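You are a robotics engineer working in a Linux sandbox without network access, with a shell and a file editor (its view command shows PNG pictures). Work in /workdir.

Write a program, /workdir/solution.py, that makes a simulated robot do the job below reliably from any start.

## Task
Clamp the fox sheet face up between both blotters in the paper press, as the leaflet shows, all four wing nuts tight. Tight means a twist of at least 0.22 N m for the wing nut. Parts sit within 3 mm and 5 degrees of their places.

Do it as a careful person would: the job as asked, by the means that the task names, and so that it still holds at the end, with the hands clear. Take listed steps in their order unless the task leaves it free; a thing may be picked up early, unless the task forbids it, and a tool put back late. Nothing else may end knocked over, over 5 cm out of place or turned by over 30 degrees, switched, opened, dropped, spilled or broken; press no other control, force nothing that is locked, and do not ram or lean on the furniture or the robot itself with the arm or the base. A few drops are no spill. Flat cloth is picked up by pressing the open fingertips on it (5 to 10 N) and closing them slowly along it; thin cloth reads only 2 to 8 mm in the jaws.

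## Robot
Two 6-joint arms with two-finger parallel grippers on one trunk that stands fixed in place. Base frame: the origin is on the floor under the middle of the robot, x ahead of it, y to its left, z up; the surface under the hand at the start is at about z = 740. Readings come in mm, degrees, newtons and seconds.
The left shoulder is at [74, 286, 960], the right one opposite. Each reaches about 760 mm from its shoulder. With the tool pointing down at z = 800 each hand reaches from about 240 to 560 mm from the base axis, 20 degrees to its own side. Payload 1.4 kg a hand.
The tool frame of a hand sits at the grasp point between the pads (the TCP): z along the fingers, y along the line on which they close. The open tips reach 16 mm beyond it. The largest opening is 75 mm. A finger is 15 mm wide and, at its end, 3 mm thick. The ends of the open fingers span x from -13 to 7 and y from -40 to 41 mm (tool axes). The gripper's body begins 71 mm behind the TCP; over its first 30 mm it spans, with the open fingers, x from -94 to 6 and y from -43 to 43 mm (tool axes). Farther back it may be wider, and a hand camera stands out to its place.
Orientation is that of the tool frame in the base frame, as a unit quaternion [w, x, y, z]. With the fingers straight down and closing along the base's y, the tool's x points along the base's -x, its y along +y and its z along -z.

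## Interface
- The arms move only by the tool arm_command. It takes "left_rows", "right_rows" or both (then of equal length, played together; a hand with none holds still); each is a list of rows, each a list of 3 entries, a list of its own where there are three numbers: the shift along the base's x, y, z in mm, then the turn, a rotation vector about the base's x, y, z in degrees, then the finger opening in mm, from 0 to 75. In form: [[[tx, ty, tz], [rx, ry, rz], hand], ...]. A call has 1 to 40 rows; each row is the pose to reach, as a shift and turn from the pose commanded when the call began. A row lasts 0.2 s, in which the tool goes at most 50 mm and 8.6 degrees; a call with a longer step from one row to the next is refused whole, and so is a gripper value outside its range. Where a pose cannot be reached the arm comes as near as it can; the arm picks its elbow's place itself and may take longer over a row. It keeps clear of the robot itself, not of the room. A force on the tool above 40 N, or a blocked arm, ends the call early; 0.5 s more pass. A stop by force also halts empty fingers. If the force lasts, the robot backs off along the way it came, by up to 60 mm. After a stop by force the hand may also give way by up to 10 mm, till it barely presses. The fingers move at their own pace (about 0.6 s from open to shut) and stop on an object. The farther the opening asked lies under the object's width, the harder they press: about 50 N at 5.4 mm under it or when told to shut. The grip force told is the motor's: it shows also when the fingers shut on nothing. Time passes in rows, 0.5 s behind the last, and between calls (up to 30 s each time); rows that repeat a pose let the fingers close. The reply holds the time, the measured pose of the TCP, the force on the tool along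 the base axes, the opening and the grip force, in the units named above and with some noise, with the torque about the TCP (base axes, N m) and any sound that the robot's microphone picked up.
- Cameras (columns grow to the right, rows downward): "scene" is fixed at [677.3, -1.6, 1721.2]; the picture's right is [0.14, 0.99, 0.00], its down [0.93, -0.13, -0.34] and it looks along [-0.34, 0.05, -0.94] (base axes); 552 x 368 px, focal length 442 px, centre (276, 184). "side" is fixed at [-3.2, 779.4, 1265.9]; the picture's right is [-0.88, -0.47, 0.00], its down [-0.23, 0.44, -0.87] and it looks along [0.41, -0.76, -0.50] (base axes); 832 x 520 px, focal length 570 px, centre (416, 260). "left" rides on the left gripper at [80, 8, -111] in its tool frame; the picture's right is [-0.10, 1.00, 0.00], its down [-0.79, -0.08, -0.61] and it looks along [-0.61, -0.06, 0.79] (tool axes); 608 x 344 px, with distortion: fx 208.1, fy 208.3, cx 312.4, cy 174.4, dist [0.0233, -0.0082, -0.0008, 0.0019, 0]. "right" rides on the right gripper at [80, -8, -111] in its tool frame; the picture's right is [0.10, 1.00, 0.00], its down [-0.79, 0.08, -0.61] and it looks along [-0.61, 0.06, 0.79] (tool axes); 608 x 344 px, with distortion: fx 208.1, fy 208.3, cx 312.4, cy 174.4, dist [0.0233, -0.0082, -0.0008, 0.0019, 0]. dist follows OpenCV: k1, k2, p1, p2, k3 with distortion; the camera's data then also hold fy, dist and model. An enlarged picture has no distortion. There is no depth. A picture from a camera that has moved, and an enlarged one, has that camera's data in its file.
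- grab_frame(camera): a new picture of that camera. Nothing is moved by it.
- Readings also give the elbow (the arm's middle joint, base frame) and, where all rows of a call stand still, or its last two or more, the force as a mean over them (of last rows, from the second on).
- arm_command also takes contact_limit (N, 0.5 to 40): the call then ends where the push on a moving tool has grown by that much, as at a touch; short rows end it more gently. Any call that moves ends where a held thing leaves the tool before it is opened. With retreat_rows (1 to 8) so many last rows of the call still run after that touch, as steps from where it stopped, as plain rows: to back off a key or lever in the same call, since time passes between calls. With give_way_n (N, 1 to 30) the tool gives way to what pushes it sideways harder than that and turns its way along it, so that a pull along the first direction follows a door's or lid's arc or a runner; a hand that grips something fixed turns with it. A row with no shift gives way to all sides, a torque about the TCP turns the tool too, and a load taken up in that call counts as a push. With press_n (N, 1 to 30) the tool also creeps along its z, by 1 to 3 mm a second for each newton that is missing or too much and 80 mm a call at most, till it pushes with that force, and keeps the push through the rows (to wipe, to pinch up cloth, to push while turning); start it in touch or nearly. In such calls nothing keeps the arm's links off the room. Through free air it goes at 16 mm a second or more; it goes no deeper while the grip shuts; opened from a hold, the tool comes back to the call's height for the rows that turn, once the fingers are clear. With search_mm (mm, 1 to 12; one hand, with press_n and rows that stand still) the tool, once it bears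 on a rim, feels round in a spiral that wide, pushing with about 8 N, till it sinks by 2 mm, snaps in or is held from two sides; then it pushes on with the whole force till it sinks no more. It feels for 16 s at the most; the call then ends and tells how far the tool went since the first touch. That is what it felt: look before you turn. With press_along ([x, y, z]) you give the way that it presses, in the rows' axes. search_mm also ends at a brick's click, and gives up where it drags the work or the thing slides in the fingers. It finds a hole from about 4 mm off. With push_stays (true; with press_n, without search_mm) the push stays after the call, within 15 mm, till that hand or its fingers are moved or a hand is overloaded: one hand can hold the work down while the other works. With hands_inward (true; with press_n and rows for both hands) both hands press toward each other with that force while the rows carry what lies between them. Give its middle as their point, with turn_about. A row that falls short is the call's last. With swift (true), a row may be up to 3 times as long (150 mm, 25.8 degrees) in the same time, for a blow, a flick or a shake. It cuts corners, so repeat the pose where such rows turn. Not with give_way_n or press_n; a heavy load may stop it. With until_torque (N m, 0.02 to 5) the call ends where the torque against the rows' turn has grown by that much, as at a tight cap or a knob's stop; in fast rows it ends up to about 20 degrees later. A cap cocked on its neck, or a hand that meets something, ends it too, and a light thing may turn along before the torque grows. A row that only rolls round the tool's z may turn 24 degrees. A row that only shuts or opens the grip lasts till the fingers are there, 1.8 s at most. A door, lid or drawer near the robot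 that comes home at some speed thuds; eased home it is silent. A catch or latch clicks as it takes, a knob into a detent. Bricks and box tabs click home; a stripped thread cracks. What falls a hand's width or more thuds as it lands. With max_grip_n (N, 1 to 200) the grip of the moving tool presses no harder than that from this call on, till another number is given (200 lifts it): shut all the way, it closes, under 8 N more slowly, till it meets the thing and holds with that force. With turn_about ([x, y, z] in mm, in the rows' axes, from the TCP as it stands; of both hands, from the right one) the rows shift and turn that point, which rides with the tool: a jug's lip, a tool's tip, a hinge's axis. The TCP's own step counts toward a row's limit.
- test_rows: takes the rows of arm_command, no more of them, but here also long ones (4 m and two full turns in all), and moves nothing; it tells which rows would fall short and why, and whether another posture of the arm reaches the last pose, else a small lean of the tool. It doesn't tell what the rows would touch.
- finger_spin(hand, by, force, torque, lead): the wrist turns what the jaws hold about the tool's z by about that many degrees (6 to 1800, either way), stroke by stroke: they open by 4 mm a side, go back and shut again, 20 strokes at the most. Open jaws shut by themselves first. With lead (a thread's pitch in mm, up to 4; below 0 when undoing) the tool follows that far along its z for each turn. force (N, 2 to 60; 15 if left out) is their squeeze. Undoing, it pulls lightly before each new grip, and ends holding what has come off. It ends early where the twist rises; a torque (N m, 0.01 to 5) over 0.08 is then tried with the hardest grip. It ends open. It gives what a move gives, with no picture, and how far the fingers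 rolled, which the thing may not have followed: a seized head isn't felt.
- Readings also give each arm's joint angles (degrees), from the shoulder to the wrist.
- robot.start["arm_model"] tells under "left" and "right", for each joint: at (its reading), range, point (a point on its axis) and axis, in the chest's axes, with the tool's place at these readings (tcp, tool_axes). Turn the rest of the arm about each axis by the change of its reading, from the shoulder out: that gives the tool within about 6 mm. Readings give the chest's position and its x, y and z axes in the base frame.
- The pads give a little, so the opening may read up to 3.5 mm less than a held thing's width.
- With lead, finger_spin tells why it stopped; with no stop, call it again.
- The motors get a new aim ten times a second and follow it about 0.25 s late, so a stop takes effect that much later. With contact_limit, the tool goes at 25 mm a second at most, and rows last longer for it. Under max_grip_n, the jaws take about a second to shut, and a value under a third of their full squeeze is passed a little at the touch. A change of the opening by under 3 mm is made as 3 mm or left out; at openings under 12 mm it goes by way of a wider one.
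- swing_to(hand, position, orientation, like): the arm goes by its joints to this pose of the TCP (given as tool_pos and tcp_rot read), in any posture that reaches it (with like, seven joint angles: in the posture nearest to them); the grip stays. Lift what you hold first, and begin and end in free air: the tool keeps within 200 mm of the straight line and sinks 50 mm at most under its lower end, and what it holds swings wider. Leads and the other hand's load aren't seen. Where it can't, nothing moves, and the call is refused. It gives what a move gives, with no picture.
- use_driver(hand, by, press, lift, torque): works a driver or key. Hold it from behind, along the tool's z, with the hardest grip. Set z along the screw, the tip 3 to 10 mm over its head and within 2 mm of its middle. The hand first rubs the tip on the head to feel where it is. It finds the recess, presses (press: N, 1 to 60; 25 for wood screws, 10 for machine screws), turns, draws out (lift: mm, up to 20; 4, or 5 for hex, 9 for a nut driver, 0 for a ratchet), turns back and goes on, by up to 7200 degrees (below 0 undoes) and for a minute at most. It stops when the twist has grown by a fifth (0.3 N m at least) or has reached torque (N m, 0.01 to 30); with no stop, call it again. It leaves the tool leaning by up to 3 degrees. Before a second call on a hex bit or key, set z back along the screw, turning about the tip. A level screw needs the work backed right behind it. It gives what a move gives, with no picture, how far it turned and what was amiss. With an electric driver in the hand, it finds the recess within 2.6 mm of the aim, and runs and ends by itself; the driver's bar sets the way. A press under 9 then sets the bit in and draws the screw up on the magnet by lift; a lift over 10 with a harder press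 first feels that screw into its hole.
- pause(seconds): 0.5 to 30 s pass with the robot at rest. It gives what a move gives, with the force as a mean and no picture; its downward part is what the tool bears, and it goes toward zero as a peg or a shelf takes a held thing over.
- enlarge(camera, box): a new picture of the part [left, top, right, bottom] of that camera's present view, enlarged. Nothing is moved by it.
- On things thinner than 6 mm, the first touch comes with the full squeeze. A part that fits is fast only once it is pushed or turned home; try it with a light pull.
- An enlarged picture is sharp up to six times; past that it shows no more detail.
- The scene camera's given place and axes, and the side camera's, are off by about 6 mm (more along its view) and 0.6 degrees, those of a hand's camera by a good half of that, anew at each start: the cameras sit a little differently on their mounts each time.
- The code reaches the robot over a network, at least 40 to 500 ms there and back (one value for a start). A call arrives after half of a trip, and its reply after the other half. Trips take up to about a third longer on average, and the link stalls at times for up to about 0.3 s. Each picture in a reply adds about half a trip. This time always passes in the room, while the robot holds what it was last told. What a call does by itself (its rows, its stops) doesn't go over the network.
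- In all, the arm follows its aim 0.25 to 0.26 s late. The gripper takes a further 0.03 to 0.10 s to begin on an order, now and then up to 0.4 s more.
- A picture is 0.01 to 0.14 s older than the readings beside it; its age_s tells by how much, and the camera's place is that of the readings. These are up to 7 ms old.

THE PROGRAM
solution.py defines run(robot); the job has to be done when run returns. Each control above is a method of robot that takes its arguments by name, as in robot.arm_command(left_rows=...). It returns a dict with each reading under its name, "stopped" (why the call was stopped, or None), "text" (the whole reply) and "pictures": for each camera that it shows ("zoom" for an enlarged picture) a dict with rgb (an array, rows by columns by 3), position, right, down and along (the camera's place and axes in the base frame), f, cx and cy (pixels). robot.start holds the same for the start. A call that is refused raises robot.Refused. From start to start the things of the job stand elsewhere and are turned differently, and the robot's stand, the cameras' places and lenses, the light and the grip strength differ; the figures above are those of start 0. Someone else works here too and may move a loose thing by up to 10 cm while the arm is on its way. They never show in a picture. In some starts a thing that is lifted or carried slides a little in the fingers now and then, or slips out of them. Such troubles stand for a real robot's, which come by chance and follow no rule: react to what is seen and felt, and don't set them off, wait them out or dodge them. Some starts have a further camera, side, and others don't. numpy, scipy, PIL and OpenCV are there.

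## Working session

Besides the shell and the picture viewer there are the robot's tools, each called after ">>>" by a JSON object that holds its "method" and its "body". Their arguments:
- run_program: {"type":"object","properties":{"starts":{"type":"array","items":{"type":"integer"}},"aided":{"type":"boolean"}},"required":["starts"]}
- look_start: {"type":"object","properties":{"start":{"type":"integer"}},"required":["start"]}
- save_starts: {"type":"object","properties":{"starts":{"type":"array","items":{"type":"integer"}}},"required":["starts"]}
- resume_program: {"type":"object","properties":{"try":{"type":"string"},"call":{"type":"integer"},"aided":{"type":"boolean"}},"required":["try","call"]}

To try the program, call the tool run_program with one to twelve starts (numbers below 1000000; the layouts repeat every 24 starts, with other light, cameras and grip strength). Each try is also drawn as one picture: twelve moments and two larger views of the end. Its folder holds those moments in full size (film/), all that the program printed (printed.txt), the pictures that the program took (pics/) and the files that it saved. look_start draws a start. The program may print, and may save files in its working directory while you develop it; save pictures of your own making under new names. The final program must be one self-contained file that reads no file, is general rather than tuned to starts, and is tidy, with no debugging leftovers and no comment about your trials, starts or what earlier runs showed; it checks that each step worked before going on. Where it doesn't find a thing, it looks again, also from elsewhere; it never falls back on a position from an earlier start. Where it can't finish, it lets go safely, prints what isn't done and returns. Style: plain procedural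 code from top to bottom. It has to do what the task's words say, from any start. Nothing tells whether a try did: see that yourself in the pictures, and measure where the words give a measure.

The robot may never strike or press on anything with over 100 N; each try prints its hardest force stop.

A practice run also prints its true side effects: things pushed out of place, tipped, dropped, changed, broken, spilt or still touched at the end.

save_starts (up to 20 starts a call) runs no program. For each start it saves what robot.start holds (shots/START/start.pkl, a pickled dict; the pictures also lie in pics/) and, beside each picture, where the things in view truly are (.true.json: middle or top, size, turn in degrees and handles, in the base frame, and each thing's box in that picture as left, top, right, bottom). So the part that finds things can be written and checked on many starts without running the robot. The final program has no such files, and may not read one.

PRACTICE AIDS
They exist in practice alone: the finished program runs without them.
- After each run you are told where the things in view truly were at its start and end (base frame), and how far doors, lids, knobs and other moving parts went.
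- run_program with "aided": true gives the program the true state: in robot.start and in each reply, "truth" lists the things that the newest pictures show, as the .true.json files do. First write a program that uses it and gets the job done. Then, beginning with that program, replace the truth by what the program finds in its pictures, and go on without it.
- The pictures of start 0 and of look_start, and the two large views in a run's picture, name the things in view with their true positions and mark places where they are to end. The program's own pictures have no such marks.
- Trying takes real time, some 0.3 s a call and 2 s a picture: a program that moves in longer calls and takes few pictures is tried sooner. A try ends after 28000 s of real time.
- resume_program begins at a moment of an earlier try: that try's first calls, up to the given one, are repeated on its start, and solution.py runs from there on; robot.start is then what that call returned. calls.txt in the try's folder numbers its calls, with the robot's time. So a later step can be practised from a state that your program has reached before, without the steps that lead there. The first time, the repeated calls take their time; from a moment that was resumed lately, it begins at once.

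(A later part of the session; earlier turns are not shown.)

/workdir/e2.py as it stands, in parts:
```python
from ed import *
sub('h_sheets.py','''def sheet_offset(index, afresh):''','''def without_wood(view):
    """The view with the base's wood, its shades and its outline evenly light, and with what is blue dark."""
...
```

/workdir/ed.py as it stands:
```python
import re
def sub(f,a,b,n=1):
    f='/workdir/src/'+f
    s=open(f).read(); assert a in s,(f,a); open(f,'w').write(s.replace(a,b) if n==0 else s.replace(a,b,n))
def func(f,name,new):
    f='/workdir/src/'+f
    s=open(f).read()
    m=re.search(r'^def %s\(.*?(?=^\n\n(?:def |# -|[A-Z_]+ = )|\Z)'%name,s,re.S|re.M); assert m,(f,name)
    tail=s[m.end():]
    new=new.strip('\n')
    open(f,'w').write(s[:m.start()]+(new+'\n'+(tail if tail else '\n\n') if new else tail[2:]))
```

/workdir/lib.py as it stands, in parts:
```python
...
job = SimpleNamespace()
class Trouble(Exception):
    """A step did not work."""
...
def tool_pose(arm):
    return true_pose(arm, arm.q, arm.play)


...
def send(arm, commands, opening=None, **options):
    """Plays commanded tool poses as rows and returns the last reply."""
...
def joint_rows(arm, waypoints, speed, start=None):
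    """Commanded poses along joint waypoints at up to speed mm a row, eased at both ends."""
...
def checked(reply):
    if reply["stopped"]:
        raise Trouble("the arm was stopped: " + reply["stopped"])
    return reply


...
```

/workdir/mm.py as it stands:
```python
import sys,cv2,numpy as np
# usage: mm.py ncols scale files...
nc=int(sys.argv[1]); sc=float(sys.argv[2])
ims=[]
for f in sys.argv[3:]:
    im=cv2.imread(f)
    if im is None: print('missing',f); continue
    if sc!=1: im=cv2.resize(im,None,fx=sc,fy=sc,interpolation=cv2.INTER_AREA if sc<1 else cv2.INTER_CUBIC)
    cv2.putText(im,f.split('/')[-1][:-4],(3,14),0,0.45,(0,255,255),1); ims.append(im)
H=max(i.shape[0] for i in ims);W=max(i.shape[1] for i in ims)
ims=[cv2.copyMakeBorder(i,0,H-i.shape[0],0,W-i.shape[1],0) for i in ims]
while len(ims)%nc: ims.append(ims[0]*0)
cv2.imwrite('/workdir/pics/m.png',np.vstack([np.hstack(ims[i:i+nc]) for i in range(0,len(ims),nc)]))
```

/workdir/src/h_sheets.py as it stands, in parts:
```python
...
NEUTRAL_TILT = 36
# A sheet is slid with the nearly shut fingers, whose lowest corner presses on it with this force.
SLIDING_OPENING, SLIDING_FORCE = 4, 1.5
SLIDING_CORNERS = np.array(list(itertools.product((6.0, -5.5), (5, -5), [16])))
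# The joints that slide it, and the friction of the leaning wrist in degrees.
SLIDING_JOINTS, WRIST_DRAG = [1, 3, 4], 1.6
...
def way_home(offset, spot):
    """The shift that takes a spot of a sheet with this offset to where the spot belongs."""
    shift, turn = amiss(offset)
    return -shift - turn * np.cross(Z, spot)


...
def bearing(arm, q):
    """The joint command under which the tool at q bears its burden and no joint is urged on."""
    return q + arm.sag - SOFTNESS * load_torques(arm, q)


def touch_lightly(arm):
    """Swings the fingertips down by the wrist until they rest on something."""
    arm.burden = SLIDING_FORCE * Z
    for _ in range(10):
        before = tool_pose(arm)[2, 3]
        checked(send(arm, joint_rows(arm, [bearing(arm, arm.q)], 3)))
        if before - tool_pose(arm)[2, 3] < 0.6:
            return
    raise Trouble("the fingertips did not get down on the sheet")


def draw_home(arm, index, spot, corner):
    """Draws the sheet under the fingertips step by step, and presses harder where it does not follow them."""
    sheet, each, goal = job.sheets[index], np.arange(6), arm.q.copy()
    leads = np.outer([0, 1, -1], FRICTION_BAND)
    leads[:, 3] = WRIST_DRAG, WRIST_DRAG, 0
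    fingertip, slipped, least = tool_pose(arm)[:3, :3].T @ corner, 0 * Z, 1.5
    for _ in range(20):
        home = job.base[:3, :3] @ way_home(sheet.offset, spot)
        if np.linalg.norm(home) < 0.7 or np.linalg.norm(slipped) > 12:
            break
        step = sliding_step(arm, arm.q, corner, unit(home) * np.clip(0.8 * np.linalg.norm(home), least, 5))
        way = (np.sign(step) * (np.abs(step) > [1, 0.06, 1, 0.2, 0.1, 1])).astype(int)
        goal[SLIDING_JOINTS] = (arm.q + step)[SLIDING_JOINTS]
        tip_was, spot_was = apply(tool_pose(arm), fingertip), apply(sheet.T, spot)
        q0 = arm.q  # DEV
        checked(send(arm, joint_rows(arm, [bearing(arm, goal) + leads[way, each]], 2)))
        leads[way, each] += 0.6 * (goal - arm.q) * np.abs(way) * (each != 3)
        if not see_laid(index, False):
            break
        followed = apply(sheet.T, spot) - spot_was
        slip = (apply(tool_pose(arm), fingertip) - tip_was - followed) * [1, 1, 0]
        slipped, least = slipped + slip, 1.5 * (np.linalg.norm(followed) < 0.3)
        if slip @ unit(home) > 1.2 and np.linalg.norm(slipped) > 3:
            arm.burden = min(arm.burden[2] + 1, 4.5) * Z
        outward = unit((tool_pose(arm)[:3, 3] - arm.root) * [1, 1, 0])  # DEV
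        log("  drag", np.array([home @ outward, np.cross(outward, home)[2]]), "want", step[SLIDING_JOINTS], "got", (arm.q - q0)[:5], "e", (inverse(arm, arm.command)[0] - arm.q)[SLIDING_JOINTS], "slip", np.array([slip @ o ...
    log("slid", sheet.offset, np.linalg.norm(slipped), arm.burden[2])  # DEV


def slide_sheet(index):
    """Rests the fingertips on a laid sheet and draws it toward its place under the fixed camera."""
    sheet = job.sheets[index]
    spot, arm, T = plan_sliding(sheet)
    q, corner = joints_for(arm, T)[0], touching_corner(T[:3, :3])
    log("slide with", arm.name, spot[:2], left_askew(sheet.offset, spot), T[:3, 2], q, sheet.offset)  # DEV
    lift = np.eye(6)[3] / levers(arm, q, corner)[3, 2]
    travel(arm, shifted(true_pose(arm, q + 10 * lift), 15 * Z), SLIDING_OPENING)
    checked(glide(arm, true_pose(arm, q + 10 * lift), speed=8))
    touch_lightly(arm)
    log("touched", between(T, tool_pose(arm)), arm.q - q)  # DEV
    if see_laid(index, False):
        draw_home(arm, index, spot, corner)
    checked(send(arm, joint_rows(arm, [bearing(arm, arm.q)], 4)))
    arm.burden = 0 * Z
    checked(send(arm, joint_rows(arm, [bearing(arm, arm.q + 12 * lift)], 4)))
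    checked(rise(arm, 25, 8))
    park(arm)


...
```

```bash
cd /workdir && cat > e3.py <<'EOF'
from ed import *
f='h_sheets.py'
sub(f,'''# A sheet is slid with the nearly shut fingers, whose lowest corner presses on it with this force.
SLIDING_OPENING, SLIDING_FORCE = 4, 1.5
''','''# A sheet is slid with the nearly shut fingers, whose lowest corner presses on it; on wood it needs more force.
SLIDING_OPENING, SLIDING_FORCES, HARDEST_SLIDING = 4, (4.0, 1.5, 1.5), 8.0
''')
func(f,'touch_lightly','''def touch_lightly(arm):
    """Swings the fingertips down by the wrist until they rest on something."""
    arm.burden = 1.5 * Z
    for _ in range(14):
        before = tool_pose(arm)[2, 3]
        checked(send(arm, joint_rows(arm, [bearing(arm, arm.q) + WRIST_DRAG * np.eye(6)[3]], 3)))
        if before - tool_pose(arm)[2, 3] < 0.8:
            return
    raise Trouble("the fingertips did not get down on the sheet")
''')
sub(f,'''    for _ in range(20):
        home = job.base[:3, :3] @ way_home(sheet.offset, spot)
        if np.linalg.norm(home) < 0.7 or np.linalg.norm(slipped) > 12:
            break
''','''    arm.burden = SLIDING_FORCES[index] * Z
    for _ in range(20):
        home = job.base[:3, :3] @ way_home(sheet.offset, spot)
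        near_edge = (np.abs(spot + slipped @ sheet.T[:3, :3]) > sheet.kind.half - 10)[:2].any()
        if np.linalg.norm(home) < 0.7 or np.linalg.norm(slipped) > 20 or near_edge:
            break
''')
sub(f,"arm.burden = min(arm.burden[2] + 1, 4.5) * Z","arm.burden = min(1.4 * arm.burden[2], HARDEST_SLIDING) * Z")
sub(f,'''    checked(send(arm, joint_rows(arm, [bearing(arm, arm.q)], 4)))
    arm.burden = 0 * Z
''','''    checked(send(arm, joint_rows(arm, [bearing(arm, arm.q)], 4)))
    arm.burden = 0 * Z
''')
EOF
python3 e3.py; cat src/j_small.py src/l_moving.py
```

```text
# ---------------------------------------------------------------- washers and nuts in the hand

# With this lean the wrist stands over the fingertips, so the arm hardly moves as they turn.
SPIN_LEAN = 11


def lies_flat(part):
    return tilt_of(part.T) < 14


def underside(kind):
    return kind.middle[2] - kind.half[2]


def grip_size(part):
    """The part's width where it is gripped, and the opening with which the fingers come."""
    if part.kind is WASHER:
        return 22, 36
    return (16, 30) if lies_flat(part) else (39.5, 54)


def grip_pose(part, turn, lean):
    """The tool round a washer, the hub of a standing nut or the wing tips of a lying one."""
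    T = part.T
    if lies_flat(part):
        bottom = apply(T, underside(part.kind) * Z)
        return tips_round(bottom + 4 * Z, pointing_down(heading(T[:3, 0]) + turn, lean), bottom[2])
    if part.kind is WASHER:
        return tips_round(apply(T, 3 * Z), pointing_down(heading(T[:3, 2]) + turn, lean), max(BOARD_Z, T[2, 3] - 9))
    level = apply(T, np.vstack(NUT.body))[:, 2].min()
    return tips_round(apply(T, 12 * Z), pointing_down(heading(T[:3, 0]) + 90 + turn, lean), level)


def roomiest(arm, choices, opening, skip, lift=45):
    """Of the choices (tool pose, yaw), the room to spare and the yaw of the best; the wrist is rather left straight."""
    rated = []
    for T, yaw in choices:
        room = min(15, room_for(arm, T, opening, skip, lift=lift))
        rated.append((room - abs(joints_for(arm, T)[0][5]) / 200 + whim() * (room > 4), room, yaw))
    return max(rated)[1:]


def best_grip(arm, part, lean, original=None):
    """The room to spare and the turn of the best grip with this lean; a part may be a stand-in for its original."""
    turns = range(0, 360, 20) if part.kind is WASHER and lies_flat(part) else (0, 180)
    return roomiest(arm, [(grip_pose(part, turn, lean), turn) for turn in turns], grip_size(part)[1], [name_of(original or part)])


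def pick_small(arm, part, turn, lean):
    """Takes a washer or a nut, unless the hand's camera shows it lying otherwise than was thought; tells which."""
    width, opening = grip_size(part)
    travel(arm, shifted(grip_pose(part, turn, lean), 42 * Z), opening)
    if not look_at(arm, part, 18):
        return False
    above = shifted(grip_pose(part, turn, lean), (np.ptp(apply(part.T, np.vstack(part.kind.body))[:, 2]) + 4) * Z)
    checked(glide(arm, above))
    settle(arm, above, 1.2)
    if not look_at(arm, part, 6):
        checked(rise(arm, 25))
        return False
    T = grip_pose(part, turn, lean)
    bear_down(arm, T)
    log("down", between(T, tool_pose(arm)), arm.force)  # DEV
    if tool_pose(arm)[2, 3] > T[2, 3] + 4:
        raise Trouble("the fingers did not get down beside the part")
    take_hold(arm, part, width)
    carry(arm, inv(T) @ part.T)
    checked(send(arm, [forward(arm, arm.q)]))
    checked(rise(arm, 35))
    return True


def in_tool_axes(arm, view):
    back = inv(tool_pose(arm))
    return SimpleNamespace(**{**vars(view), "T": back @ view.T, "screens": [apply(back, body) for body in view.screens]})


def see_hold(arm, view):
    """Measures how the small part lies in the hand; that it has sunk or tipped is believed only where it is plain."""
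    view, kind = in_tool_axes(arm, view), arm.held.kind
    hold, found = best_fit(view, kind, [shifted(arm.hold, x * X) for x in (0, 2, -2, -5)], 2.5, [4, 0.3, 0.02, 0.05, 0.05, 3], 0.75)
    sunk, sunk_fit = best_fit(view, kind, [hold, shifted(hold, [-2, 0, 3])], 2.5, [4, 0.3, 2, 0.05, 0.05, 3], max(0.7, found))
    tipped, tipped_fit = best_fit(view, kind, [sunk], 2.5, [4, 0.3, 2, 0.05, 8, 3])
    show("hold", view, hold[:3, 3], found, sunk[:3, 3], sunk_fit, between(arm.hold, tipped)[4], tipped_fit)  # DEV
    if abs(sunk[2, 3] - hold[2, 3]) > 2 and sunk_fit > found + 0.03:
        hold, found = sunk, sunk_fit
    if abs(between(hold, tipped)[4]) > 3 and tipped_fit > found + 0.1:
        hold, found = tipped, tipped_fit
    if found < 0.4:
        raise Trouble("the part is no longer in the hand as it was")
    carry(arm, hold)


# ---------------------------------------------------------------- putting parts on the studs

def new_seats():
    """For each stud, in crosswise order: the parts on it, and how far its nut has come."""
    return [SimpleNamespace(index=i, washer=None, nut=None, down=False, tight=False) for i in (0, 2, 1, 3)]


def stud_tip(seat, base=None):
    return apply(job.base if base is None else base, STUDS[seat.index] + STUD_HEIGHT * Z)


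def bare_length(seat):
    return STUD_HEIGHT - stack_height(3) - PLATE_THICK - (8 if seat.washer else 0)


def bare_stud(seat):
    """The stud as far as it shows, in axes at its tip."""
    length = bare_length(seat)
    marks = [circle(-length * Z, 11, 40) + (dark_inside,)] if seat.washer else []
    return make_kind([np.vstack([cylinder(4, -length, -1), circle(0 * Z, 3, 32)[0]])], steely, any_edge, 0.8, marks)


def on_stud(seat, yaw, lean, base=None):
    """The tool pose in which the hand holds a part that is all the way down on the stud."""
    bottom = stud_tip(seat, base) - bare_length(seat) * Z
    return tips_round(bottom + 4 * Z, pointing_down(yaw, lean), bottom[2])


def names_at(seat):
    return ["stud%d" % seat.index] + [name_of(part) for part in (seat.washer, seat.nut) if part]


def best_approach(arm, seat, lean):
    """The room to spare and the yaw with which a washer is best put on this stud."""
    yaws = heading(stud_tip(seat) - arm.root) + np.arange(-100, 101, 20)
    return roomiest(arm, [(on_stud(seat, yaw, lean), yaw) for yaw in yaws], 36, names_at(seat), 60)


def find_stud(view, seat, tip, reach):
    T, found = locate(view, bare_stud(seat), [flat(*tip)], reach, [reach, reach, 0.4, 0.01, 0.01, 0.01])
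    show("stud", view, T[:3, 3] - tip, found)  # DEV
    if found < 0.4:
        raise Trouble("a stud is not where it was seen")
    return T[:3, 3]


def see_stud(arm, seat, tip, reach):
    """Measures in one picture the part in the hand and the stud below it; returns the stud's tip."""
    body = np.vstack(arm.held.kind.body)
    view = hand_view(arm, np.vstack([apply(tool_pose(arm) @ arm.hold, body), tip, tip - 20 * Z]), reach + 6)
    see_hold(arm, view)
    view.screens += [apply(tool_pose(arm) @ arm.hold, piece) for piece in arm.held.kind.body]
    return find_stud(view, seat, tip, reach)


def holding_over(arm, tip, yaw, gap):
    """The tool pose that holds the part level and its underside gap mm over the tip."""
    R = inv(arm.hold)[:3, :3]
    T = flat(*tip + (gap - underside(arm.held.kind)) * Z, yaw - heading(-R[:, 0]))
    return T @ inv(arm.hold)


def gap_over(arm, tip):
    return apply(tool_pose(arm) @ arm.hold, underside(arm.held.kind) * Z) - tip


def landing(arm, tip):
    """How far from the tip the held part comes down when the arm dips."""
    gap = gap_over(arm, tip)
    return (gap + (gap[2] + 0.5) * dip_way(arm))[:2]


def line_up(arm, seat, tip, yaw, aside):
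    """Aims the held part, from just above, at the stud, guided by the hand's camera; returns the stud's tip."""
    hover = shifted(holding_over(arm, tip, yaw, 0), -7 * dip_way(arm))
    checked(glide(arm, hover, speed=10))
    for _ in range(4):
        if not 3 < gap_over(arm, tip)[2] < 11 or np.hypot(*landing(arm, tip)) > 4:
            settle(arm, shifted(holding_over(arm, tip, yaw, 0), -7 * dip_way(arm)), 3, 3)
        trim(arm, lambda: landing(arm, tip) - aside)
        tip = see_stud(arm, seat, tip, 3)
        log("lined", landing(arm, tip), gap_over(arm, tip)[2])  # DEV
        if np.hypot(*landing(arm, tip) - aside) < 0.7:
            break
    return tip


def touch_downs(arm, seat, yaw):
    """Lets the held part down on the stud, again and again with a slightly other aim; yields the stud's tip."""
    travel(arm, holding_over(arm, stud_tip(seat), yaw, 28))
    tip = see_stud(arm, seat, stud_tip(seat), 18)
    for ahead, across in ((0, 0), (0, 0), (1.3, 0), (-1.3, 0), (0, 1.3), (0, -1.3)):
        tip = line_up(arm, seat, tip, yaw, (rot(Z, yaw) @ [ahead, across, 0])[:2])
        dip(arm, gap_over(arm, tip)[2] + 10)
        log("touch", gap_over(arm, tip), arm.force)  # DEV
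        yield tip
        checked(rise(arm, 10 - gap_over(arm, tip)[2], 5))
    raise Trouble("a washer or a nut does not go on its stud")


def washer_place(seat, tip):
    return flat(*tip - (bare_length(seat) - 4) * Z)


def washer_is_on(view, seat, tip):
    """Whether the view shows a washer lying round this stud, which had none."""
    place = washer_place(seat, tip)
    view.screens.append(apply(flat(*tip), cylinder(4.5, 4 - bare_length(seat), 0)))
    T, found = best_fit(view, WASHER, [place], 3, [2, 2, 0.05, 0.05, 0.05, 0.05])
    show("seated", view, between(place, T), found)  # DEV
    return found > 0.45 and np.linalg.norm(between(place, T)[:2]) < 4


def fit_washer(arm, seat, yaw):
    for tip in touch_downs(arm, seat, yaw):
        if gap_over(arm, tip)[2] > -4:
            push(arm, -4 * Z)
        if gap_over(arm, tip)[2] < -4:
            break
    checked(glide(arm, holding_over(arm, tip, yaw, 2 - bare_length(seat)), speed=5))
    washer = arm.held
    let_go(arm, 36)
    checked(rise(arm, 35))
    if not washer_is_on(hand_view(arm, washer_place(seat, tip)[:3, 3], 28), seat, tip):
        raise Trouble("a washer did not stay on its stud")
    washer.T, washer.state, seat.washer = washer_place(seat, stud_tip(seat)), "on", washer


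# ---------------------------------------------------------------- moving things to where the arms can work

# The larger this is, in square mm, the later the towed press swings in behind its stud.
SWING_LAG = 36000


def see_press(guesses, reach):
    """Measures with the fixed camera where the closed press stands, which is near one of the guessed bases."""
    plates = [base @ inv(job.base) @ job.plate.T for base in guesses]
    view = scene_view([apply(T, corners(PRESS)) for T in plates], reach + 15)
    T, found = best_fit(view, PLATE, nudged(best_overlaps(view, PLATE, plates, reach)[0]), 5, [30, 30, 0.02, 0.02, 0.02, 5], 0.8)
    show("press", view, between(plates[0], T), found)  # DEV
    if found < 0.45:
        raise Trouble("the press is not where it was")
    press_is_at(levelled(levelled(T, job.plate.T[2, 3]) @ inv(job.plate.T) @ job.base, BASE_Z))


def leading_seat(shift):
    return max(job.seats, key=lambda seat: stud_tip(seat) @ shift)


def towed(shift):
    """Where the base ends when its leading stud is drawn along by the shift: it swings in behind that stud."""
    seat, base = leading_seat(shift), job.base
    for _ in range(5):
        tip = stud_tip(seat, base)
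        swing_in = np.degrees(np.cross(tip - base[:3, 3], shift / 5)[2] / SWING_LAG)
        base = shifted(turned(base, tip, Z, swing_in), shift / 5)
    return base


def off_path(target, points):
    """How far the points lie from the ground that the press may sweep on its way to the target."""
    way = between(job.base, target)
    return np.min([box_distance(twisted(job.base, share * way * [1, 1, 1, 1, 1, turn]), (*PRESS, 200), points)
                   for share in np.linspace(0, 1, 10) for turn in (0.3, 1.5)], axis=0)


def within_one_reach(base, spare):
    seats = sorted(job.seats, key=lambda seat: -stud_tip(seat, base)[0])
    return any(all(spin_room(arm, seat, base) > spare for seat in seats) for arm in job.arms)


def working_place():
    """The nearest place for the press where one hand can turn all four nuts."""
    if within_one_reach(job.base, 6 if job.home is None else 2):
        return job.base
    rack = apply(job.rack, along_sides(corners((50, 70)), 6)[0])
    shifts = sorted(itertools.product(range(-200, 41, 10), range(-105, 361, 15), [0]), key=lambda d: np.hypot(1.2 * d[0], d[1]))
    bases = [towed(np.array(shift, float)) for shift in shifts if np.hypot(*shift[:2]) > 24]
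    for inset, spare in ((72, 15), (58, 12), (45, 9), (40, 7), (32, 5)):
        for base in bases:
            if (over_board(base[:3, 3], -inset) and within_one_reach(base, spare)
                    and off_path(base, rack).min() > min(10, off_path(job.base, rack).min() - 3)):
                return base
    raise Trouble("there is no place where a hand reaches all four studs")


def haul(arm, way, weight=0.0):
    """Slides the gripped press along the twist, bearing this weight, and lets go; tells how far the hand came.

    The pull that this takes is learnt from how far the soft arm falls short.
    """
    start, length, share = tool_pose(arm), np.linalg.norm(way[:2]) + 0.01, 0.0
    pull = 2 * unit(way[:3])
    for _ in range(int(length / 25) + 8):
        goal = twisted(start, way * min(share + 30 / length, 1))
        arm.burden = -pull - weight * Z
        checked(glide(arm, goal, speed=6))
        share = between(start, tool_pose(arm))[:2] @ way[:2] / length ** 2
        log("haul", share * length, pull[:2], between(goal, tool_pose(arm)), arm.force)  # DEV
        if (1 - share) * length < 3 or arm.adrift:
            break
        pull = pull + 0.09 * between(tool_pose(arm), goal)[:3] * [1, 1, 0]
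        pull = pull * min(1, 16 / np.linalg.norm(pull))
    arm.burden = 0 * Z
    checked(send(arm, joint_rows(arm, [arm.q], 8)))
    come = between(start, tool_pose(arm)) * [1, 1, 0, 0, 0, 1]
    let_go(arm, NUT_OPENING, "laid")
    checked(rise(arm, 45))
    park(arm)
    return come


def take_stud(arm, seat, yaw):
    if seat.nut:
        foot, gap, wings = come_to_nut(arm, seat)
        return take_hub(arm, foot + gap * Z, wings_at(arm, foot, wings)[0])

    def round_stud(tip):
        return tips_round(tip - 4 * Z, pointing_down(yaw, SPIN_LEAN), tip[2] - 0.75 * bare_length(seat))

    tip = stud_tip(seat)
    travel(arm, shifted(round_stud(tip), 22 * Z), 36)
    tip = find_stud(hand_view(arm, [tip, tip - 20 * Z], 26), seat, tip, 18)
    checked(glide(arm, shifted(round_stud(tip), 14 * Z), round_stud(tip), speed=8))
    return shut_round(arm, round_stud(tip), 8)


def tow_press(target):
    """Draws the press along by a stud, so that nothing rubs on the sheets, which are not clamped yet."""
    seat = leading_seat(between(job.base, target)[:3])
    shift, options = stud_tip(seat, target) - stud_tip(seat), []
    for arm, turn in itertools.product(job.arms, range(-80, 81, 20)):
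        yaw = heading(stud_tip(seat) - arm.root) + turn
        T = on_stud(seat, yaw, SPIN_LEAN)
        room = min(room_for(arm, T, NUT_OPENING, names_at(seat)), joints_for(arm, shifted(T, shift + 40 * Z))[1], 12)
        options.append((room - abs(turn) / 100, arm, yaw))
    room, arm, yaw = max(options, key=lambda o: o[0])
    if room < 0:
        raise Trouble("no hand can draw the press to where it is wanted")
    log("TOW", arm.name, seat.index, shift, between(job.base, target), room)  # DEV
    job.home = job.base if job.home is None else job.home
    take_stud(arm, seat, yaw)
    guess = towed(haul(arm, np.r_[shift, 0, 0, 0])[:3])
    see_press([turned(guess, stud_tip(seat, guess), Z, a) for a in (0, 4, -4, 8, -8, 12, -12, 16, -16)], 16)
    rel("blotter", "press plate")  # DEV


def plan_slide(target):
    """The arm and the grip on the handle with which the press can be slid to the target."""
    options, skip = [], ["handle", "plate", "stud", "base"] + [name_of(part) for part in press_parts()]
    for arm, (grip, lean) in itertools.product(job.arms, handle_grips()):
        ends = [job.plate.T @ grip, target @ inv(job.base) @ job.plate.T @ grip]
        room = room_along(arm, ends + [shifted(T, 45 * Z) for T in ends])
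        if (room > 1 and posture_ok(arm, ends[0], HANDLE_OPENING, 1, skip[:2])
                and posture_ok(arm, ends[1], HANDLE_OPENING, 5, skip)):
            options.append((min(room, 24) - abs(lean) / 4, arm, grip))
    if not options:
        raise Trouble("no hand can slide the press to where it is wanted")
    return max(options, key=lambda o: o[0])[1:]


def slide_press(target):
    """Slides the clamped press by its handle, with a part of its weight taken off the board."""
    arm, grip = plan_slide(target)
    log("SLIDE", arm.name, grip[:3, 2], between(job.base, target))  # DEV
    plate = job.plate.T
    take_handle(arm, grip)
    come = haul(arm, between(job.base, target), 4)
    job.plate.T = plate
    see_press(swivelled(twisted(job.base, come), (0, 4, -4)), 20)
    rel("blotter", "press plate")  # DEV


def setting_down(kind, hold, R, spot):
    """The tool pose, turned as R, in which the held part or the fingers just touch the spot."""
    T = pose(R, spot - R @ apply(hold, kind.middle))
    lowest = np.vstack([apply(T @ hold, np.vstack(kind.body)), apply(T, TIP_CORNERS)])[:, 2].min()
    return shifted(T, (spot[2] - lowest) * Z)


def righting_lean(hold, wanted=0):
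    """The lean in which the hand holds the part most nearly at the wanted tilt, and by how much it misses that."""
    miss, lean = min((abs(tilt_of(pose(pointing_down(0, lean), 0 * Z) @ hold) - wanted), lean) for lean in range(-28, 45, 3))
    return lean, miss


def free_spots(part, near, target):
    """Places on the board with room for the fingers and off the press's way, nearest to the point first."""
    grid = itertools.product(np.arange(30 - BOARD[0], 120, 20), np.arange(30 - BOARD[1], BOARD[1] - 29, 20), [0])
    spots = apply(job.board, list(grid))
    room = clearances(np.c_[spots + 8 * Z, np.zeros(len(spots))][:, None], ["table", "board", name_of(part)]).min(0)
    spots = spots[(room > 42) & (off_path(target, spots) > 52)]
    return spots[np.argsort(np.linalg.norm(spots - near, axis=1))]


def ways_to_take(part, righting, original=None):
    """Arm, turn, lean and the lean for setting down, for all grips on a part; the best first.

    A nut that has tipped beyond its side is righted in steps, from one way of resting to the next.
    """
    options, tilt = [], tilt_of(part.T)
    wanted, allowed = (0, 35) if tilt < 105 else (85, 12) if tilt < 150 else (118, 12)
    skews = (0, 10, -10, 20, -20) if part.kind is WASHER and not lies_flat(part) else (0,)
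    for arm, lean in itertools.product(job.arms, range(-25, 45, 6)):
        for turn, askew in itertools.product([best_grip(arm, part, lean)[1]] if lies_flat(part) else (0, 180), skews):
            T = grip_pose(part, turn + askew, lean)
            later, miss = righting_lean(inv(T) @ part.T, wanted) if righting else (lean, 0)
            room = room_for(arm, T, grip_size(part)[1], [name_of(original or part)]) if miss < allowed else 0
            if room > 0:
                rating = min(room, 8) - miss / 2 - (abs(lean - 8) + abs(later - 8)) / 12 - abs(askew) / 2 + whim()
                options.append((rating, arm, turn + askew, lean, later))
    return [option[1:] for option in sorted(options, key=lambda o: -o[0])]


def plan_setting_down(arm, part, hold, lean, takers, target):
    """The tool pose that sets the part on a free spot: upright for one of the takers, else ready for righting."""
    near = np.mean([hand.root * [1, 1, 0] + [330, 0, BOARD_Z] for hand in [arm] + takers[:1]], axis=0)
    for spot in free_spots(part, near, target)[:40]:
        for turn in (0, 30, -30, 60, -60, 90, -90):
            T = setting_down(part.kind, hold, pointing_down(heading(spot - arm.root) + turn, lean), spot)
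            if room_for(arm, T, grip_size(part)[1], [name_of(part)]) < 3:
                continue
            laid = SimpleNamespace(kind=part.kind, T=T @ hold)
            if tilt_of(laid.T) > 40:
                if ways_to_take(laid, True, part):
                    return T
                continue
            laid.T = levelled(laid.T, spot[2] - underside(part.kind))
            if not takers or any(best_grip(taker, laid, SPIN_LEAN, part)[0] > 4 for taker in takers):
                return T
    return None


def set_down(arm, T):
    part = arm.held
    travel(arm, shifted(T, 35 * Z))
    settle(arm, shifted(T, 35 * Z), 3, 2)
    bear_down(arm, T, 2)
    let_go(arm, min(75, arm.gap + 16))
    checked(rise(arm, 40))
    look_at(arm, part, 14)


def move_small(parts, takers, target):
    """Brings one of the washers or nuts to a free spot off the press's way, if it can be upright and to a taker."""
    for righting, wanted in ((True, takers), (True, []), (False, [])):
        for part in parts:
            if lies_flat(part) and wanted is not takers:
                continue
            for arm, turn, lean, later in ways_to_take(part, righting)[:12]:
                hold = inv(grip_pose(part, turn, lean)) @ part.T
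                T = plan_setting_down(arm, part, hold, later, wanted, target)
                if T is not None:
                    log("MOVE", arm.name, part.T[:3, 3], tilt_of(part.T), turn, lean, later, T[:3, 3])  # DEV
                    if pick_small(arm, part, turn, lean):
                        set_down(arm, T)
                    return
    raise Trouble("no hand can move a loose part to a better place")
```

```bash
cd /workdir && cat lg2.sh ll.sh; cat src/i_plate.py src/k_nuts.py
```

```text
#!/bin/bash
for d in /workdir/runs/$1*; do echo "== $d"; sed -n "/${3:-.}/,\$p" $d/log.txt | grep "$2" | sed -e 's/^\[[0-9]* //' -e "s/'//g" -e 's/\.0\([],)]\)/\1/g' -e 's/  */ /g' -e 's/, /,/g' | cut -c1-${4:-170}; grep -A40 Traceback $d/printed.txt | tail -1; done
#!/bin/bash
# ll.sh rundir from-pattern nlines [width] [grep -v pattern]
sed -n "/$2/,\$p" /workdir/runs/$1/log.txt | grep -v "${5:-zzzz}" | head -$3 | sed -e "s/'//g" -e 's/\.0\([],)]\)/\1/g' -e 's/  */ /g' -e 's/, /,/g' -e 's/\[ /[/g' -e 's/\(\.[0-9]\)[0-9]\([] ]\)/\1\2/g' | cut -c1-${4:-150}
# ---------------------------------------------------------------- plate

HANDLE_OPENING, PLATE_WEIGHT = 50, 3.6


def plate_place():
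    return job.base @ flat(0, 0, stack_height(3))


def handle_grips():
    """Tool poses in the plate's axes that hold the handle over the middle, each with its lean."""
    grips = []
    for yaw, lean in itertools.product((0, 180), range(-20, 51, 5)):
        R = pointing_down(yaw, lean)
        T = pose(R, 27 * Z - R @ [-2, 0, 5])
        grips.append((shifted(T, max(0, PLATE_THICK + 4 - apply(T, TIP_CORNERS)[:, 2].min()) * Z), lean))
    return grips


def plan_plate():
    """The arm and the grip with which the plate can be both taken and laid."""
    options = []
    for arm, (grip, lean), yaw in itertools.product(job.arms, handle_grips(), (0, 180)):
        place = plate_place() @ flat(0, 0, 0, yaw)
        ends = [job.plate.T @ grip, place @ grip]
        room = room_along(arm, ends + [shifted(T, 75 * Z) for T in ends])
        if room > 1 and all(posture_ok(arm, T, HANDLE_OPENING, 1, ["handle", "plate"]) for T in ends):
            options.append((min(room, 18) - abs(lean) / 4 + whim(), arm, grip))
    if not options:
        raise Trouble("no hand can bring the plate to the press")
    log("plate room", max(o[0] for o in options))  # DEV
    return max(options, key=lambda o: o[0])[1:]


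def take_handle(arm, grip):
    travel(arm, shifted(job.plate.T @ grip, 45 * Z), HANDLE_OPENING)
    view = hand_view(arm, apply(job.plate.T, corners(PRESS)), 30)
    seen, found = locate_plate(view, job.plate.T, 20)
    show("plate", view, between(job.plate.T, seen), found)  # DEV
    if found < 0.45:
        raise Trouble("the plate is not where it was seen")
    job.plate.T = seen
    settle(arm, shifted(seen @ grip, 45 * Z), 3)
    checked(glide(arm, seen @ grip, speed=10))
    settle(arm, seen @ grip, 1.5)
    take_hold(arm, job.plate, 2 * HANDLE[1])


def see_plate_in_hand(arm):
    """Measures with the hand's camera how the plate hangs in the fingers."""
    expected = tool_pose(arm) @ arm.hold
    view = hand_view(arm, apply(expected, corners(PRESS)), 20)
    guesses = [turned(expected, tool_pose(arm)[:3, 3], expected[:3, 1], a) for a in (0, 3, -3, 7, -7)]
    T, found = best_fit(view, PLATE, guesses, 4, [3, 3, 3, 3, 3, 1])
    show("inhand", view, between(expected, T), found)  # DEV
    if found < 0.45:
        raise Trouble("the plate is not in the hand as it was")
    carry(arm, inv(tool_pose(arm)) @ T)


def see_held_plate(arm, reach):
    """Measures with the fixed camera where the plate hangs over the base."""
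    expected = tool_pose(arm) @ arm.hold
    view = scene_view(apply(expected, corners(PRESS)), 25)
    T, found = best_fit(view, PLATE, nudged(expected), reach, [10, 10, 0.02, 0.02, 0.02, 3], 0.88)
    show("plate", view, between(expected, T), found)  # DEV
    if found < 0.45:
        raise Trouble("the plate is not in the hand as it was")
    carry(arm, inv(tool_pose(arm)) @ T)


def wiggle(arm, radius, twist, sink, rows=16):
    """Circles the commanded pose outward and back to the middle, turning to and fro and sinking."""
    commands = []
    for i in range(1, rows + 1):
        size, phase = np.sin(np.pi * i / rows), i * np.pi / 3
        shift = [size * radius * np.cos(phase), size * radius * np.sin(phase), -sink * min(1, 2 * i / rows)]
        commands.append(twisted(arm.command, np.r_[shift, 0, 0, size * twist * np.sin(0.63 * phase)]))
    return checked(send(arm, commands))


def height_over(arm, place):
    return (tool_pose(arm) @ arm.hold)[2, 3] - place[2, 3]


def lower_plate(arm, place, aside):
    """Brings the plate's holes over the studs, aiming aside by that much, and lets it down; tells whether it went on."""
    tips = STUD_HEIGHT - stack_height(3)
    above = shifted(place, [*aside, tips + 6])
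    see_plate_in_hand(arm)
    for _ in range(4):
        settle(arm, above @ inv(arm.hold), 0.8, 4)
        see_held_plate(arm, 5)
        off = between(tool_pose(arm) @ arm.hold, above)
        log("hover", off, arm.sag)  # DEV
        if np.hypot(*off[:2]) < 0.9 and abs(off[5]) < 0.4:
            break
    rel("press plate")  # DEV
    checked(rise(arm, tips - 6 - height_over(arm, place), 3))
    log("lower", height_over(arm, place) - tips, between(place, tool_pose(arm) @ arm.hold), arm.force)  # DEV
    wiggle(arm, 3, 0.75, 5)
    log("lower", height_over(arm, place) - tips, between(place, tool_pose(arm) @ arm.hold), arm.force)  # DEV
    if height_over(arm, place) > tips - 7:
        rel("press plate")  # DEV
        checked(glide(arm, shifted(above, 5 * Z) @ inv(arm.hold), speed=5))
        return False
    arm.burden = 0 * Z
    push(arm, -(height_over(arm, place) + 12) * Z, 3)
    for _ in range(4):
        before = height_over(arm, place)
        wiggle(arm, 2, 0.5, 5, 8)
        if before - height_over(arm, place) < 0.7:
            see_plate_in_hand(arm)
            log("seat", before, height_over(arm, place), arm.force)  # DEV
            if height_over(arm, place) < 4.5:
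                return True
    arm.burden = -PLATE_WEIGHT * Z
    checked(glide(arm, shifted(above, 5 * Z) @ inv(arm.hold), speed=5))
    return False


def take_plate():
    arm, grip = plan_plate()
    log("PLAN", arm.name, grip[:3, 2])  # DEV
    take_handle(arm, grip)
    arm.burden = -PLATE_WEIGHT * Z
    lifted = shifted(tool_pose(arm), 70 * Z)
    checked(glide(arm, lifted, speed=10))
    settle(arm, lifted, 4)
    see_plate_in_hand(arm)


def put_plate_back(arm):
    """Sets the held plate down where it was taken."""
    T = levelled(job.plate.T, job.plate.T[2, 3]) @ inv(arm.hold)
    if between(T, tool_pose(arm))[2] > 10:
        travel(arm, shifted(T, 50 * Z), speed=30)
    checked(glide(arm, T, speed=6))
    arm.burden, arm.sag = 0 * Z, np.zeros(6)
    bear_down(arm, T, 2)
    let_go(arm, HANDLE_OPENING)


def lay_plate():
    if job.closed:
        return
    take_plate()
    arm = holder_of(job.plate)
    place = max((plate_place() @ flat(0, 0, 0, yaw) for yaw in (0, 180)),
                key=lambda place: room_along(arm, [shifted(place, z * Z) @ inv(arm.hold) for z in (0, 60)]))
    travel(arm, shifted(place, 60 * Z) @ inv(arm.hold), speed=30)
    see_held_plate(arm, 12)
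    checked(glide(arm, shifted(place, 40 * Z) @ inv(arm.hold), speed=8))
    if not any(lower_plate(arm, place, aside) for aside in ((0, 0), (0, 0), (-1.5, 0), (1.5, 0), (0, 1.5), (0, -1.5))):
        raise Trouble("the plate does not go on the studs")
    arm.sag = np.zeros(6)
    checked(send(arm, [forward(arm, arm.q)]))
    let_go(arm, HANDLE_OPENING, "laid")
    job.plate.T, job.closed = place, True
    checked(rise(arm, 45))
    park(arm)
    rel("blotter", "press plate"); snapshot("plate")  # DEV


# ---------------------------------------------------------------- wing nuts

PITCH, NUT_OPENING = 1.25, 56
# The nuts are first left this far over their washers, so that none of them tips the plate.
SLACK = 0.9
TIGHT_TORQUE = 0.36


def middle_yaw(arm, point):
    """The yaw of the hand over the point at which the wrist can turn equally far both ways."""
    outward = heading(point - arm.root)
    return outward - joints_for(arm, round_hub(point, outward))[0][5]


def spin_room(arm, seat, base=None):
    """The room to spare that the arm has for half-turn strokes at this stud."""
    outward, room = heading(stud_tip(seat, base) - arm.root), 99
    for turn in (0, 90, -90, 45, -45):
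        T = on_stud(seat, outward + turn, SPIN_LEAN, base)
        room = min(room, joints_for(arm, shifted(T, 40 * Z))[1], joints_for(arm, T)[1])
        if room < 0 or room_for(arm, T, NUT_OPENING, ["stud", "part", "base", "plate", "handle"], lift=40) < 0:
            return -1
    return room


def spinners(seat):
    """The arms that can turn a nut on this stud, the one with the most room first."""
    rated = [(spin_room(arm, seat), arm) for arm in job.arms]
    return [arm for room, arm in sorted(rated, key=lambda r: -r[0]) if room > 0]


def round_hub(bottom, yaw):
    """The tool pose with the fingers round the hub of a nut whose underside is at this point."""
    return tips_round(bottom + 6 * Z, pointing_down(yaw, SPIN_LEAN), bottom[2] + 3)


def swing(arm, T, axis, degrees, speed=25, **options):
    """Takes the tool from T round the upright line through the point axis."""
    poses = [turned(T, axis, Z, a) for a in np.linspace(0, degrees, int(abs(degrees) / 12) + 2)[1:]]
    return glide(arm, *poses, speed=speed, **options)


def see_nut(arm, seat, foot, gap, yaws):
    """Measures a nut on its stud: the middle of the washer's top, the gap between them and the wings' heading."""
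    view = hand_view(arm, [foot - 8 * Z, foot + 30 * Z], 28)
    nut, found = locate(view, NUT, [flat(*foot + gap * Z, yaw) for yaw in yaws], 12, [10, 10, 0.02, 0.02, 0.02, 8])
    own = SimpleNamespace(**{**vars(view), "screens": view.screens + [apply(nut, piece) for piece in NUT.body]})
    under = flat(*nut[:2, 3], foot[2] - 4)
    away = unit((foot - view.T[:3, 3]) * [1, 1, 0])
    rim = make_kind(WASHER.body, darkness, dark_inside, 1)
    washer, washer_fit = best_fit(own, rim, [shifted(under, d * away) for d in (0, 3, -3, 6, -6)], 3,
                                  [5, 5, 0.02, 0.02, 0.02, 0.02], 0.7)
    show("washer", own, washer[:3, 3] - foot, washer_fit)  # DEV
    foot, sight = apply(washer, 4 * Z), nut[:3, 3] - view.T[:3, 3]
    gap = nut[2, 3] - foot[2] + sight[2] * ((foot - nut[:3, 3]) @ away) / (sight @ away)
    nut, found = best_fit(view, NUT, [pose(nut[:3, :3], foot + gap * Z)], 1.5, [0.1, 0.1, 3, 0.02, 0.02, 5])
    show("nut", view, nut[2, 3] - foot[2], heading(nut[:3, 0]), found)  # DEV
    if found < 0.2 or washer_fit < 0.35 or not -3 < nut[2, 3] - foot[2] < 11:
        raise Trouble("a nut does not stand on its stud as it should")
    gap = max(0, nut[2, 3] - foot[2])
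    seat.nut.T = flat(*stud_tip(seat) + (gap - bare_length(seat)) * Z, heading(nut[:3, 0]))
    return foot, gap, heading(nut[:3, 0])


def check_studs():
    """Looks with the fixed camera whether a washer or a nut has stayed on a stud or has left it."""
    for seat in job.seats:
        tip = stud_tip(seat)
        view = scene_view(tip, 40)
        rings = np.array([circle(tip + 10 * Z, radius, 48)[0] for radius in (11, 13, 15, 17)])
        brass = brassy(sample(view.image, project(view, rings))).reshape(8, -1).mean(0).max()
        show("census", view, seat.index, brass)  # DEV
        if not seat.washer and washer_is_on(view, seat, tip):
            seat.washer = new_part(WASHER, washer_place(seat, tip), "on")
            job.washers.append(seat.washer)
        elif seat.washer and not seat.nut and brass > 0.25:
            seat.nut = new_part(NUT, flat(*tip - 3 * Z), "on")
            job.nuts.append(seat.nut)
        elif seat.nut and not seat.down and brass < 0.1:
            seat.nut.state, seat.nut = "loose", None


def start_nut(arm, seat):
    """Sets the held nut on the stud, gives it half a turn and tries with a light pull that the thread has taken."""
    yaw = middle_yaw(arm, stud_tip(seat)) + 90
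    for tip in touch_downs(arm, seat, yaw):
        checked(swing(arm, holding_over(arm, tip, yaw, -9), tip, -180, 18))
        checked(glide(arm, holding_over(arm, tip, yaw - 180, 7), speed=4))
        log("pull", gap_over(arm, tip), arm.force)  # DEV
        if gap_over(arm, tip)[2] < 2.5 and arm.force[2] < -2.5:
            break
        checked(glide(arm, holding_over(arm, tip, yaw - 180, 12), speed=4))
        checked(swing(arm, holding_over(arm, tip, yaw - 180, 12), tip, 180))
    checked(send(arm, [forward(arm, arm.q)]))
    seat.nut = arm.held
    let_go(arm, NUT_OPENING, "on")


def wings_at(arm, foot, wings):
    """The yaw that lines the fingers up with the wings, and how far the wrist can turn on from there."""
    middle = middle_yaw(arm, foot)
    ahead = 18 + wrap(wings - middle - 18, 180)
    return middle + ahead, ahead + 108


def come_to_nut(arm, seat):
    """Brings the open fingers to a nut on its stud and measures it."""
    foot = stud_tip(seat) - bare_length(seat) * Z
    gap, wings = seat.nut.T[2, 3] - foot[2], heading(seat.nut.T[:3, 0])
    if np.linalg.norm(tool_pose(arm)[:3, 3] - foot) > 45:
        travel(arm, shifted(round_hub(foot + gap * Z, wings_at(arm, foot, wings)[0]), 26 * Z), NUT_OPENING)
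    return see_nut(arm, seat, foot, gap, wings + np.arange(0, 180, 15))


def shut_round(arm, T, width):
    """Shuts the fingers at T on a hub or a stud; goes higher where they meet the washer and lower where they miss."""
    opening = arm.opening
    for _ in range(4):
        settle(arm, T, 1.5, 3)
        gap = fingers(arm, 0)
        log("hub", between(T, tool_pose(arm))[:3], gap)  # DEV
        if width - 4 < gap < width + 2:
            return T
        fingers(arm, opening)
        T = shifted(T, (tool_pose(arm)[2, 3] - T[2, 3] + (3 if gap > width else -3)) * Z)
        checked(glide(arm, T, speed=5))
    raise Trouble("the fingers did not close on a nut or a stud as they should")


def take_hub(arm, bottom, yaw):
    """Turns the open fingers round the stud to the yaw and shuts them on the nut's hub."""
    T, here, outward = round_hub(bottom, yaw), tool_pose(arm), heading(bottom - arm.root)
    start = outward + wrap(heading(-here[:3, 0]) - outward)
    height = (here[2, 3] - T[2, 3]) * (here[2, 3] - T[2, 3] > 8)
    if abs(yaw - start) > 3:
        checked(swing(arm, shifted(round_hub(bottom, start), height * Z), bottom, yaw - start))
    if height:
        checked(glide(arm, T, speed=10))
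    return shut_round(arm, T, 16)


def turn_nut(arm, bottom, wings, degrees, torque, speed):
    """Turns a nut in strokes by the degrees or up to the torque; tells whether the torque stopped it."""
    while degrees > 20:
        yaw, travel_left = wings_at(arm, bottom, wings)
        stroke = min(degrees, 180, travel_left)
        reply = swing(arm, take_hub(arm, bottom, yaw), bottom, -stroke, speed, until_torque=torque)
        log("stroke", stroke, wrap(yaw - heading(-tool_pose(arm)[:3, 0]) - 90) + 90, arm.torque[2], arm.gap, reply["stopped"])  # DEV
        fingers(arm, NUT_OPENING)
        if reply["stopped"]:
            regain(arm)
            return True
        bottom, wings, degrees = bottom - stroke * PITCH / 360 * Z, yaw - stroke + 1, degrees - stroke
    return False


def run_down(arm, seat):
    """Turns a started nut down until it is close over its washer."""
    for _ in range(5):
        foot, gap, wings = come_to_nut(arm, seat)
        degrees = (gap - SLACK) / PITCH * 360
        seat.down = degrees < 90
        if seat.down:
            break
        turn_nut(arm, foot + gap * Z, wings, min(degrees, 1260), 0.2, 25)
    checked(rise(arm, 35))
    if not seat.down:
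        raise Trouble("a nut does not run down")


def tighten(arm, seat):
    """Turns a nut by half a turn at the most; tells whether it got tight and how far it went."""
    foot, gap, wings = come_to_nut(arm, seat)
    tight = turn_nut(arm, foot + gap * Z, wings, 180, TIGHT_TORQUE, 7.5)
    went = (wings - see_nut(arm, seat, foot, gap, wings + np.arange(0, 180, 15))[2] + 10) % 180 - 10
    log("TIGHTEN", seat.index, gap, tight, went)  # DEV
    checked(rise(arm, 35))
    return tight, went
```

```bash
cd /workdir && ./lg2.sh 047_start56 'TROUBLE\|MOVE\|NUT \|WASHER \|TOW\|slip\|slid\|thud\|left the\|snapshot' 'snapshot plate' 190 | head -70; cat runs/047_start56/printed.txt | head
```

```text
== /workdir/runs/047_start56
#492] snapshot plate
#517] WASHER left [479.85 332.25 752.1 ] 80 11 2 -23.58
#545] WASHER left [386.2 283.7 752.19] 80 11 1 -3.23
#585] TOW left 1 [-100. 90. 0.] [-102.55 86.73 0. 0. 0. -1.93] 12.00
#604] WASHER left [402.41 587.99 752.01] 40 11 0 7.59
#629] WASHER left [372.79 442.45 752.27] 20 11 3 -10.02
#657] snapshot washers
#657] NUT left [419.73 -80.63 747.84] 0 0
#750] snapshot down1
#750] MOVE left [392.97 49.01 755.89] 87.84 0 -25 44 [389.67 437.64 769.23]
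#764] >> arm_command heard: thud | stopped in row 17 (left hand): the held thing left the tool; the commanded pose is now the measured one
#764] TROUBLE put_nuts Trouble(the arm was stopped: stopped in row 17 (left hand): the held thing left the tool; the commanded pose is now the measured one)
#764] snapshot trouble764
#785] MOVE right [ 419.77 -142.43 747.89] 0.09 0 5 5 [398.95 36.39 765.47]
#801] NUT left [400.54 37.18 748.44] 0 2
#872] snapshot down2
#872] MOVE left [394.82 -33.59 755.75] 88.14 0 5 5 [397.39 457.32 765.46]
#894] MOVE left [387.04 453.85 758.3 ] 88.32 0 -19 44 [390.42 454.06 769.52]
#910] NUT left [393.44 455.99 750.79] 180 1
#995] snapshot down3
#995] TROUBLE put_nuts Trouble(no hand can move a loose part to a better place)
#995] snapshot trouble995
#1020] TROUBLE put_nuts Trouble(no hand can move a loose part to a better place)
#1020] snapshot trouble1020
#1045] TROUBLE put_nuts Trouble(no hand can move a loose part to a better place)
#1045] snapshot trouble1045
#1063] NUT left [455.23 385.37 786.93] 180 3
#1066] TROUBLE put_nuts Trouble(a part is not where it was seen)
#1066] snapshot trouble1066
#1084] NUT left [455.28 385.36 786.92] 180 3
#1087] TROUBLE put_nuts Trouble(a part is not where it was seen)
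#1087] snapshot trouble1087
#1105] NUT left [455.25 385.4 786.9 ] 180 3
#1108] TROUBLE put_nuts Trouble(a part is not where it was seen)
#1108] snapshot trouble1108
#1133] TROUBLE put_nuts Trouble(no hand can move a loose part to a better place)
#1133] snapshot trouble1133
#1154] NUT left [455.3 385.38 786.91] 180 3
#1157] TROUBLE put_nuts Trouble(a part is not where it was seen)
#1157] snapshot trouble1157
Not done: putting on the nuts, tightening the nuts, sliding the press back to its place (a part is not where it was seen).
```

```bash
cd /workdir && ./ll.sh 047_start56 '#764\] snapshot' 30 170 | cut -c1-170; ./ll.sh 047_start56 '#1045\] snapshot' 26 170; ls runs/047_start56/film | tr '\n' ' '
```

```text
[950 #764] snapshot trouble764
[953 #766] regain left True [-1.0 -1.1 -1.6 -0.0 0.3 -0. ]
[960 #773] regain left False [-1.2 -1.1 -2.4 -0.1 0.4 0.0]
[964 #776] 267_plate [452. 292. 762.] 0.71
[964 #777] 268_census 0 0.88
[964 #778] 269_census 2 0.00
[964 #779] 270_census 1 0.00
[964 #780] 271_census 3 0.00
[964 #783] 272_small [406. -32.] 0.6 [394.8 -33.5 755.7] 88.1 0.90
[964 #784] 273_small [420. -144.] 0.5 [419.7 -142.4 747.8] 0.0 0.97
[964 #785] 274_small [456. 396.] 0.4 [462.0 395.1 748.0] 2.1 0.64
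[964 #785] MOVE right [419.7 -142.4 747.8] 0.0 0 5 5 [398.9 36.3 765.4]
[970 #786] regain right False [0.5 0.4 -0.6 0.2 -0.0 0.1]
[974 #788] 275_look [-2.6 -3.0 -0.4 -0.7 -0.1 -0.1] 0.92
[975 #790] 276_look [0.0 0.2 -0.3 0.0 -0.2 -0.0] 0.92
[978 #791] down [0.6 -0.3 -0.4 -0.0 -0.0 0.1 ] [0.3 0.4 4.9]
[979 #792] gap 14.6 16
[982 #795] regain right False [-1.3 0.0 -1.4 -0.0 0.3 0.1]
[987 #798] bear -0.4 [0.3 0.5 3.1]
[990 #801] 277_look [1.8 -1.5 0.8 -0.5 -0.1 -0.1] 0.94
[990 #801] NUT left [400.5 37.1 748.4] 0 2
[991 #802] regain right False [-0.2 -0.0 -2.8 0.0 0.1 0.0]
[997 #804] regain left False [-0.2 -1.5 -1.3 -0.4 0.1 0.0]
[1002 #806] 278_look [1.4 1.2 0.2 0.5 0.4 0.8] 0.95
[1004 #809] 279_look [-0.5 -0.5 -0.2 -0.3 -0.0 -0.5] 0.96
[1006 #810] down [1.4 -0.3 -0.1 -0.2 -0.4 0.3] [-0.7 1. 3.5]
[1008 #811] gap 14.6 16
[1011 #814] regain left False [-1.6 1.3 -2. 0.3 0.3 0.0]
[1013 #816] 280_hold [2.9 -0.1 17.7] 0.9 [3.1 -0.1 17.5] 0.9 -0.2 0.89
[1013 #816] 281_stud [-2.0 0.7 -0.0] 0.82
[1452 #1045] snapshot trouble1045
[1461 #1052] regain left False [2.5 -0.0 1.3 0.1 -0.5 -0.0]
[1464 #1055] 332_plate [452. 294. 762.] 0.71
[1464 #1056] 333_census 0 0.88
[1464 #1057] 334_census 2 0.66
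[1464 #1058] 335_census 1 0.86
[1464 #1059] 336_census 3 0.00
[1464 #1062] 337_small [458. 400.] 0.2 [452.6 404.0 747.9] 3.8 0.35
[1464 #1063] 338_small [456. 386.] 0.1 [455.2 385.3 786.9] 3.2 0.55
[1464 #1063] NUT left [455.2 385.3 786.9] 180 3
[1470 #1064] regain left False [-0.1 -1.5 -2.2 -0.4 -0.0 0.0]
[1474 #1066] 339_look [-17. 17.8 12.2 122.0 0.4 9.2] 0.18
[1474 #1066] TROUBLE put_nuts Trouble(a part is not where it was seen)
[1474 #1066] snapshot trouble1066
[1482 #1073] regain left False [-1.4 -0.4 -1.7 -0.1 0.3 0.0]
[1486 #1076] 340_plate [452. 294. 762.] 0.71
[1486 #1077] 341_census 0 0.84
[1486 #1078] 342_census 2 0.73
[1486 #1079] 343_census 1 0.83
[1486 #1080] 344_census 3 0.00
[1486 #1083] 345_small [458. 400.] 0.2 [452.6 404.0 747.9] 3.7 0.35
[1486 #1084] 346_small [456. 386.] 0.1 [455.2 385.3 786.9] 2.9 0.55
[1486 #1084] NUT left [455.2 385.3 786.9] 180 3
[1492 #1085] regain left False [0.3 -0.7 -1.9 -0.4 -0.0 -0.0]
[1496 #1087] 347_look [-0.0 3.4 0.1 0.7 1.2 -4.1] 0.17
[1496 #1087] TROUBLE put_nuts Trouble(a part is not where it was seen)
00_0s.png 01_58s.png 02_126s.png 03_184s.png 04_327s.png 05_463s.png 06_543s.png 07_665s.png 08_904s.png 09_1117s.png 10_1452s.png 11_1571s.png 
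```

```bash
cd /workdir && D=runs/047_start56/dbg; python3 mm.py 3 0.7 $D/267_plate.jpg $D/274_small.jpg $D/332_plate.jpg $D/337_small.jpg $D/338_small.jpg $D/339_look.jpg
```

```text
(no output)
```

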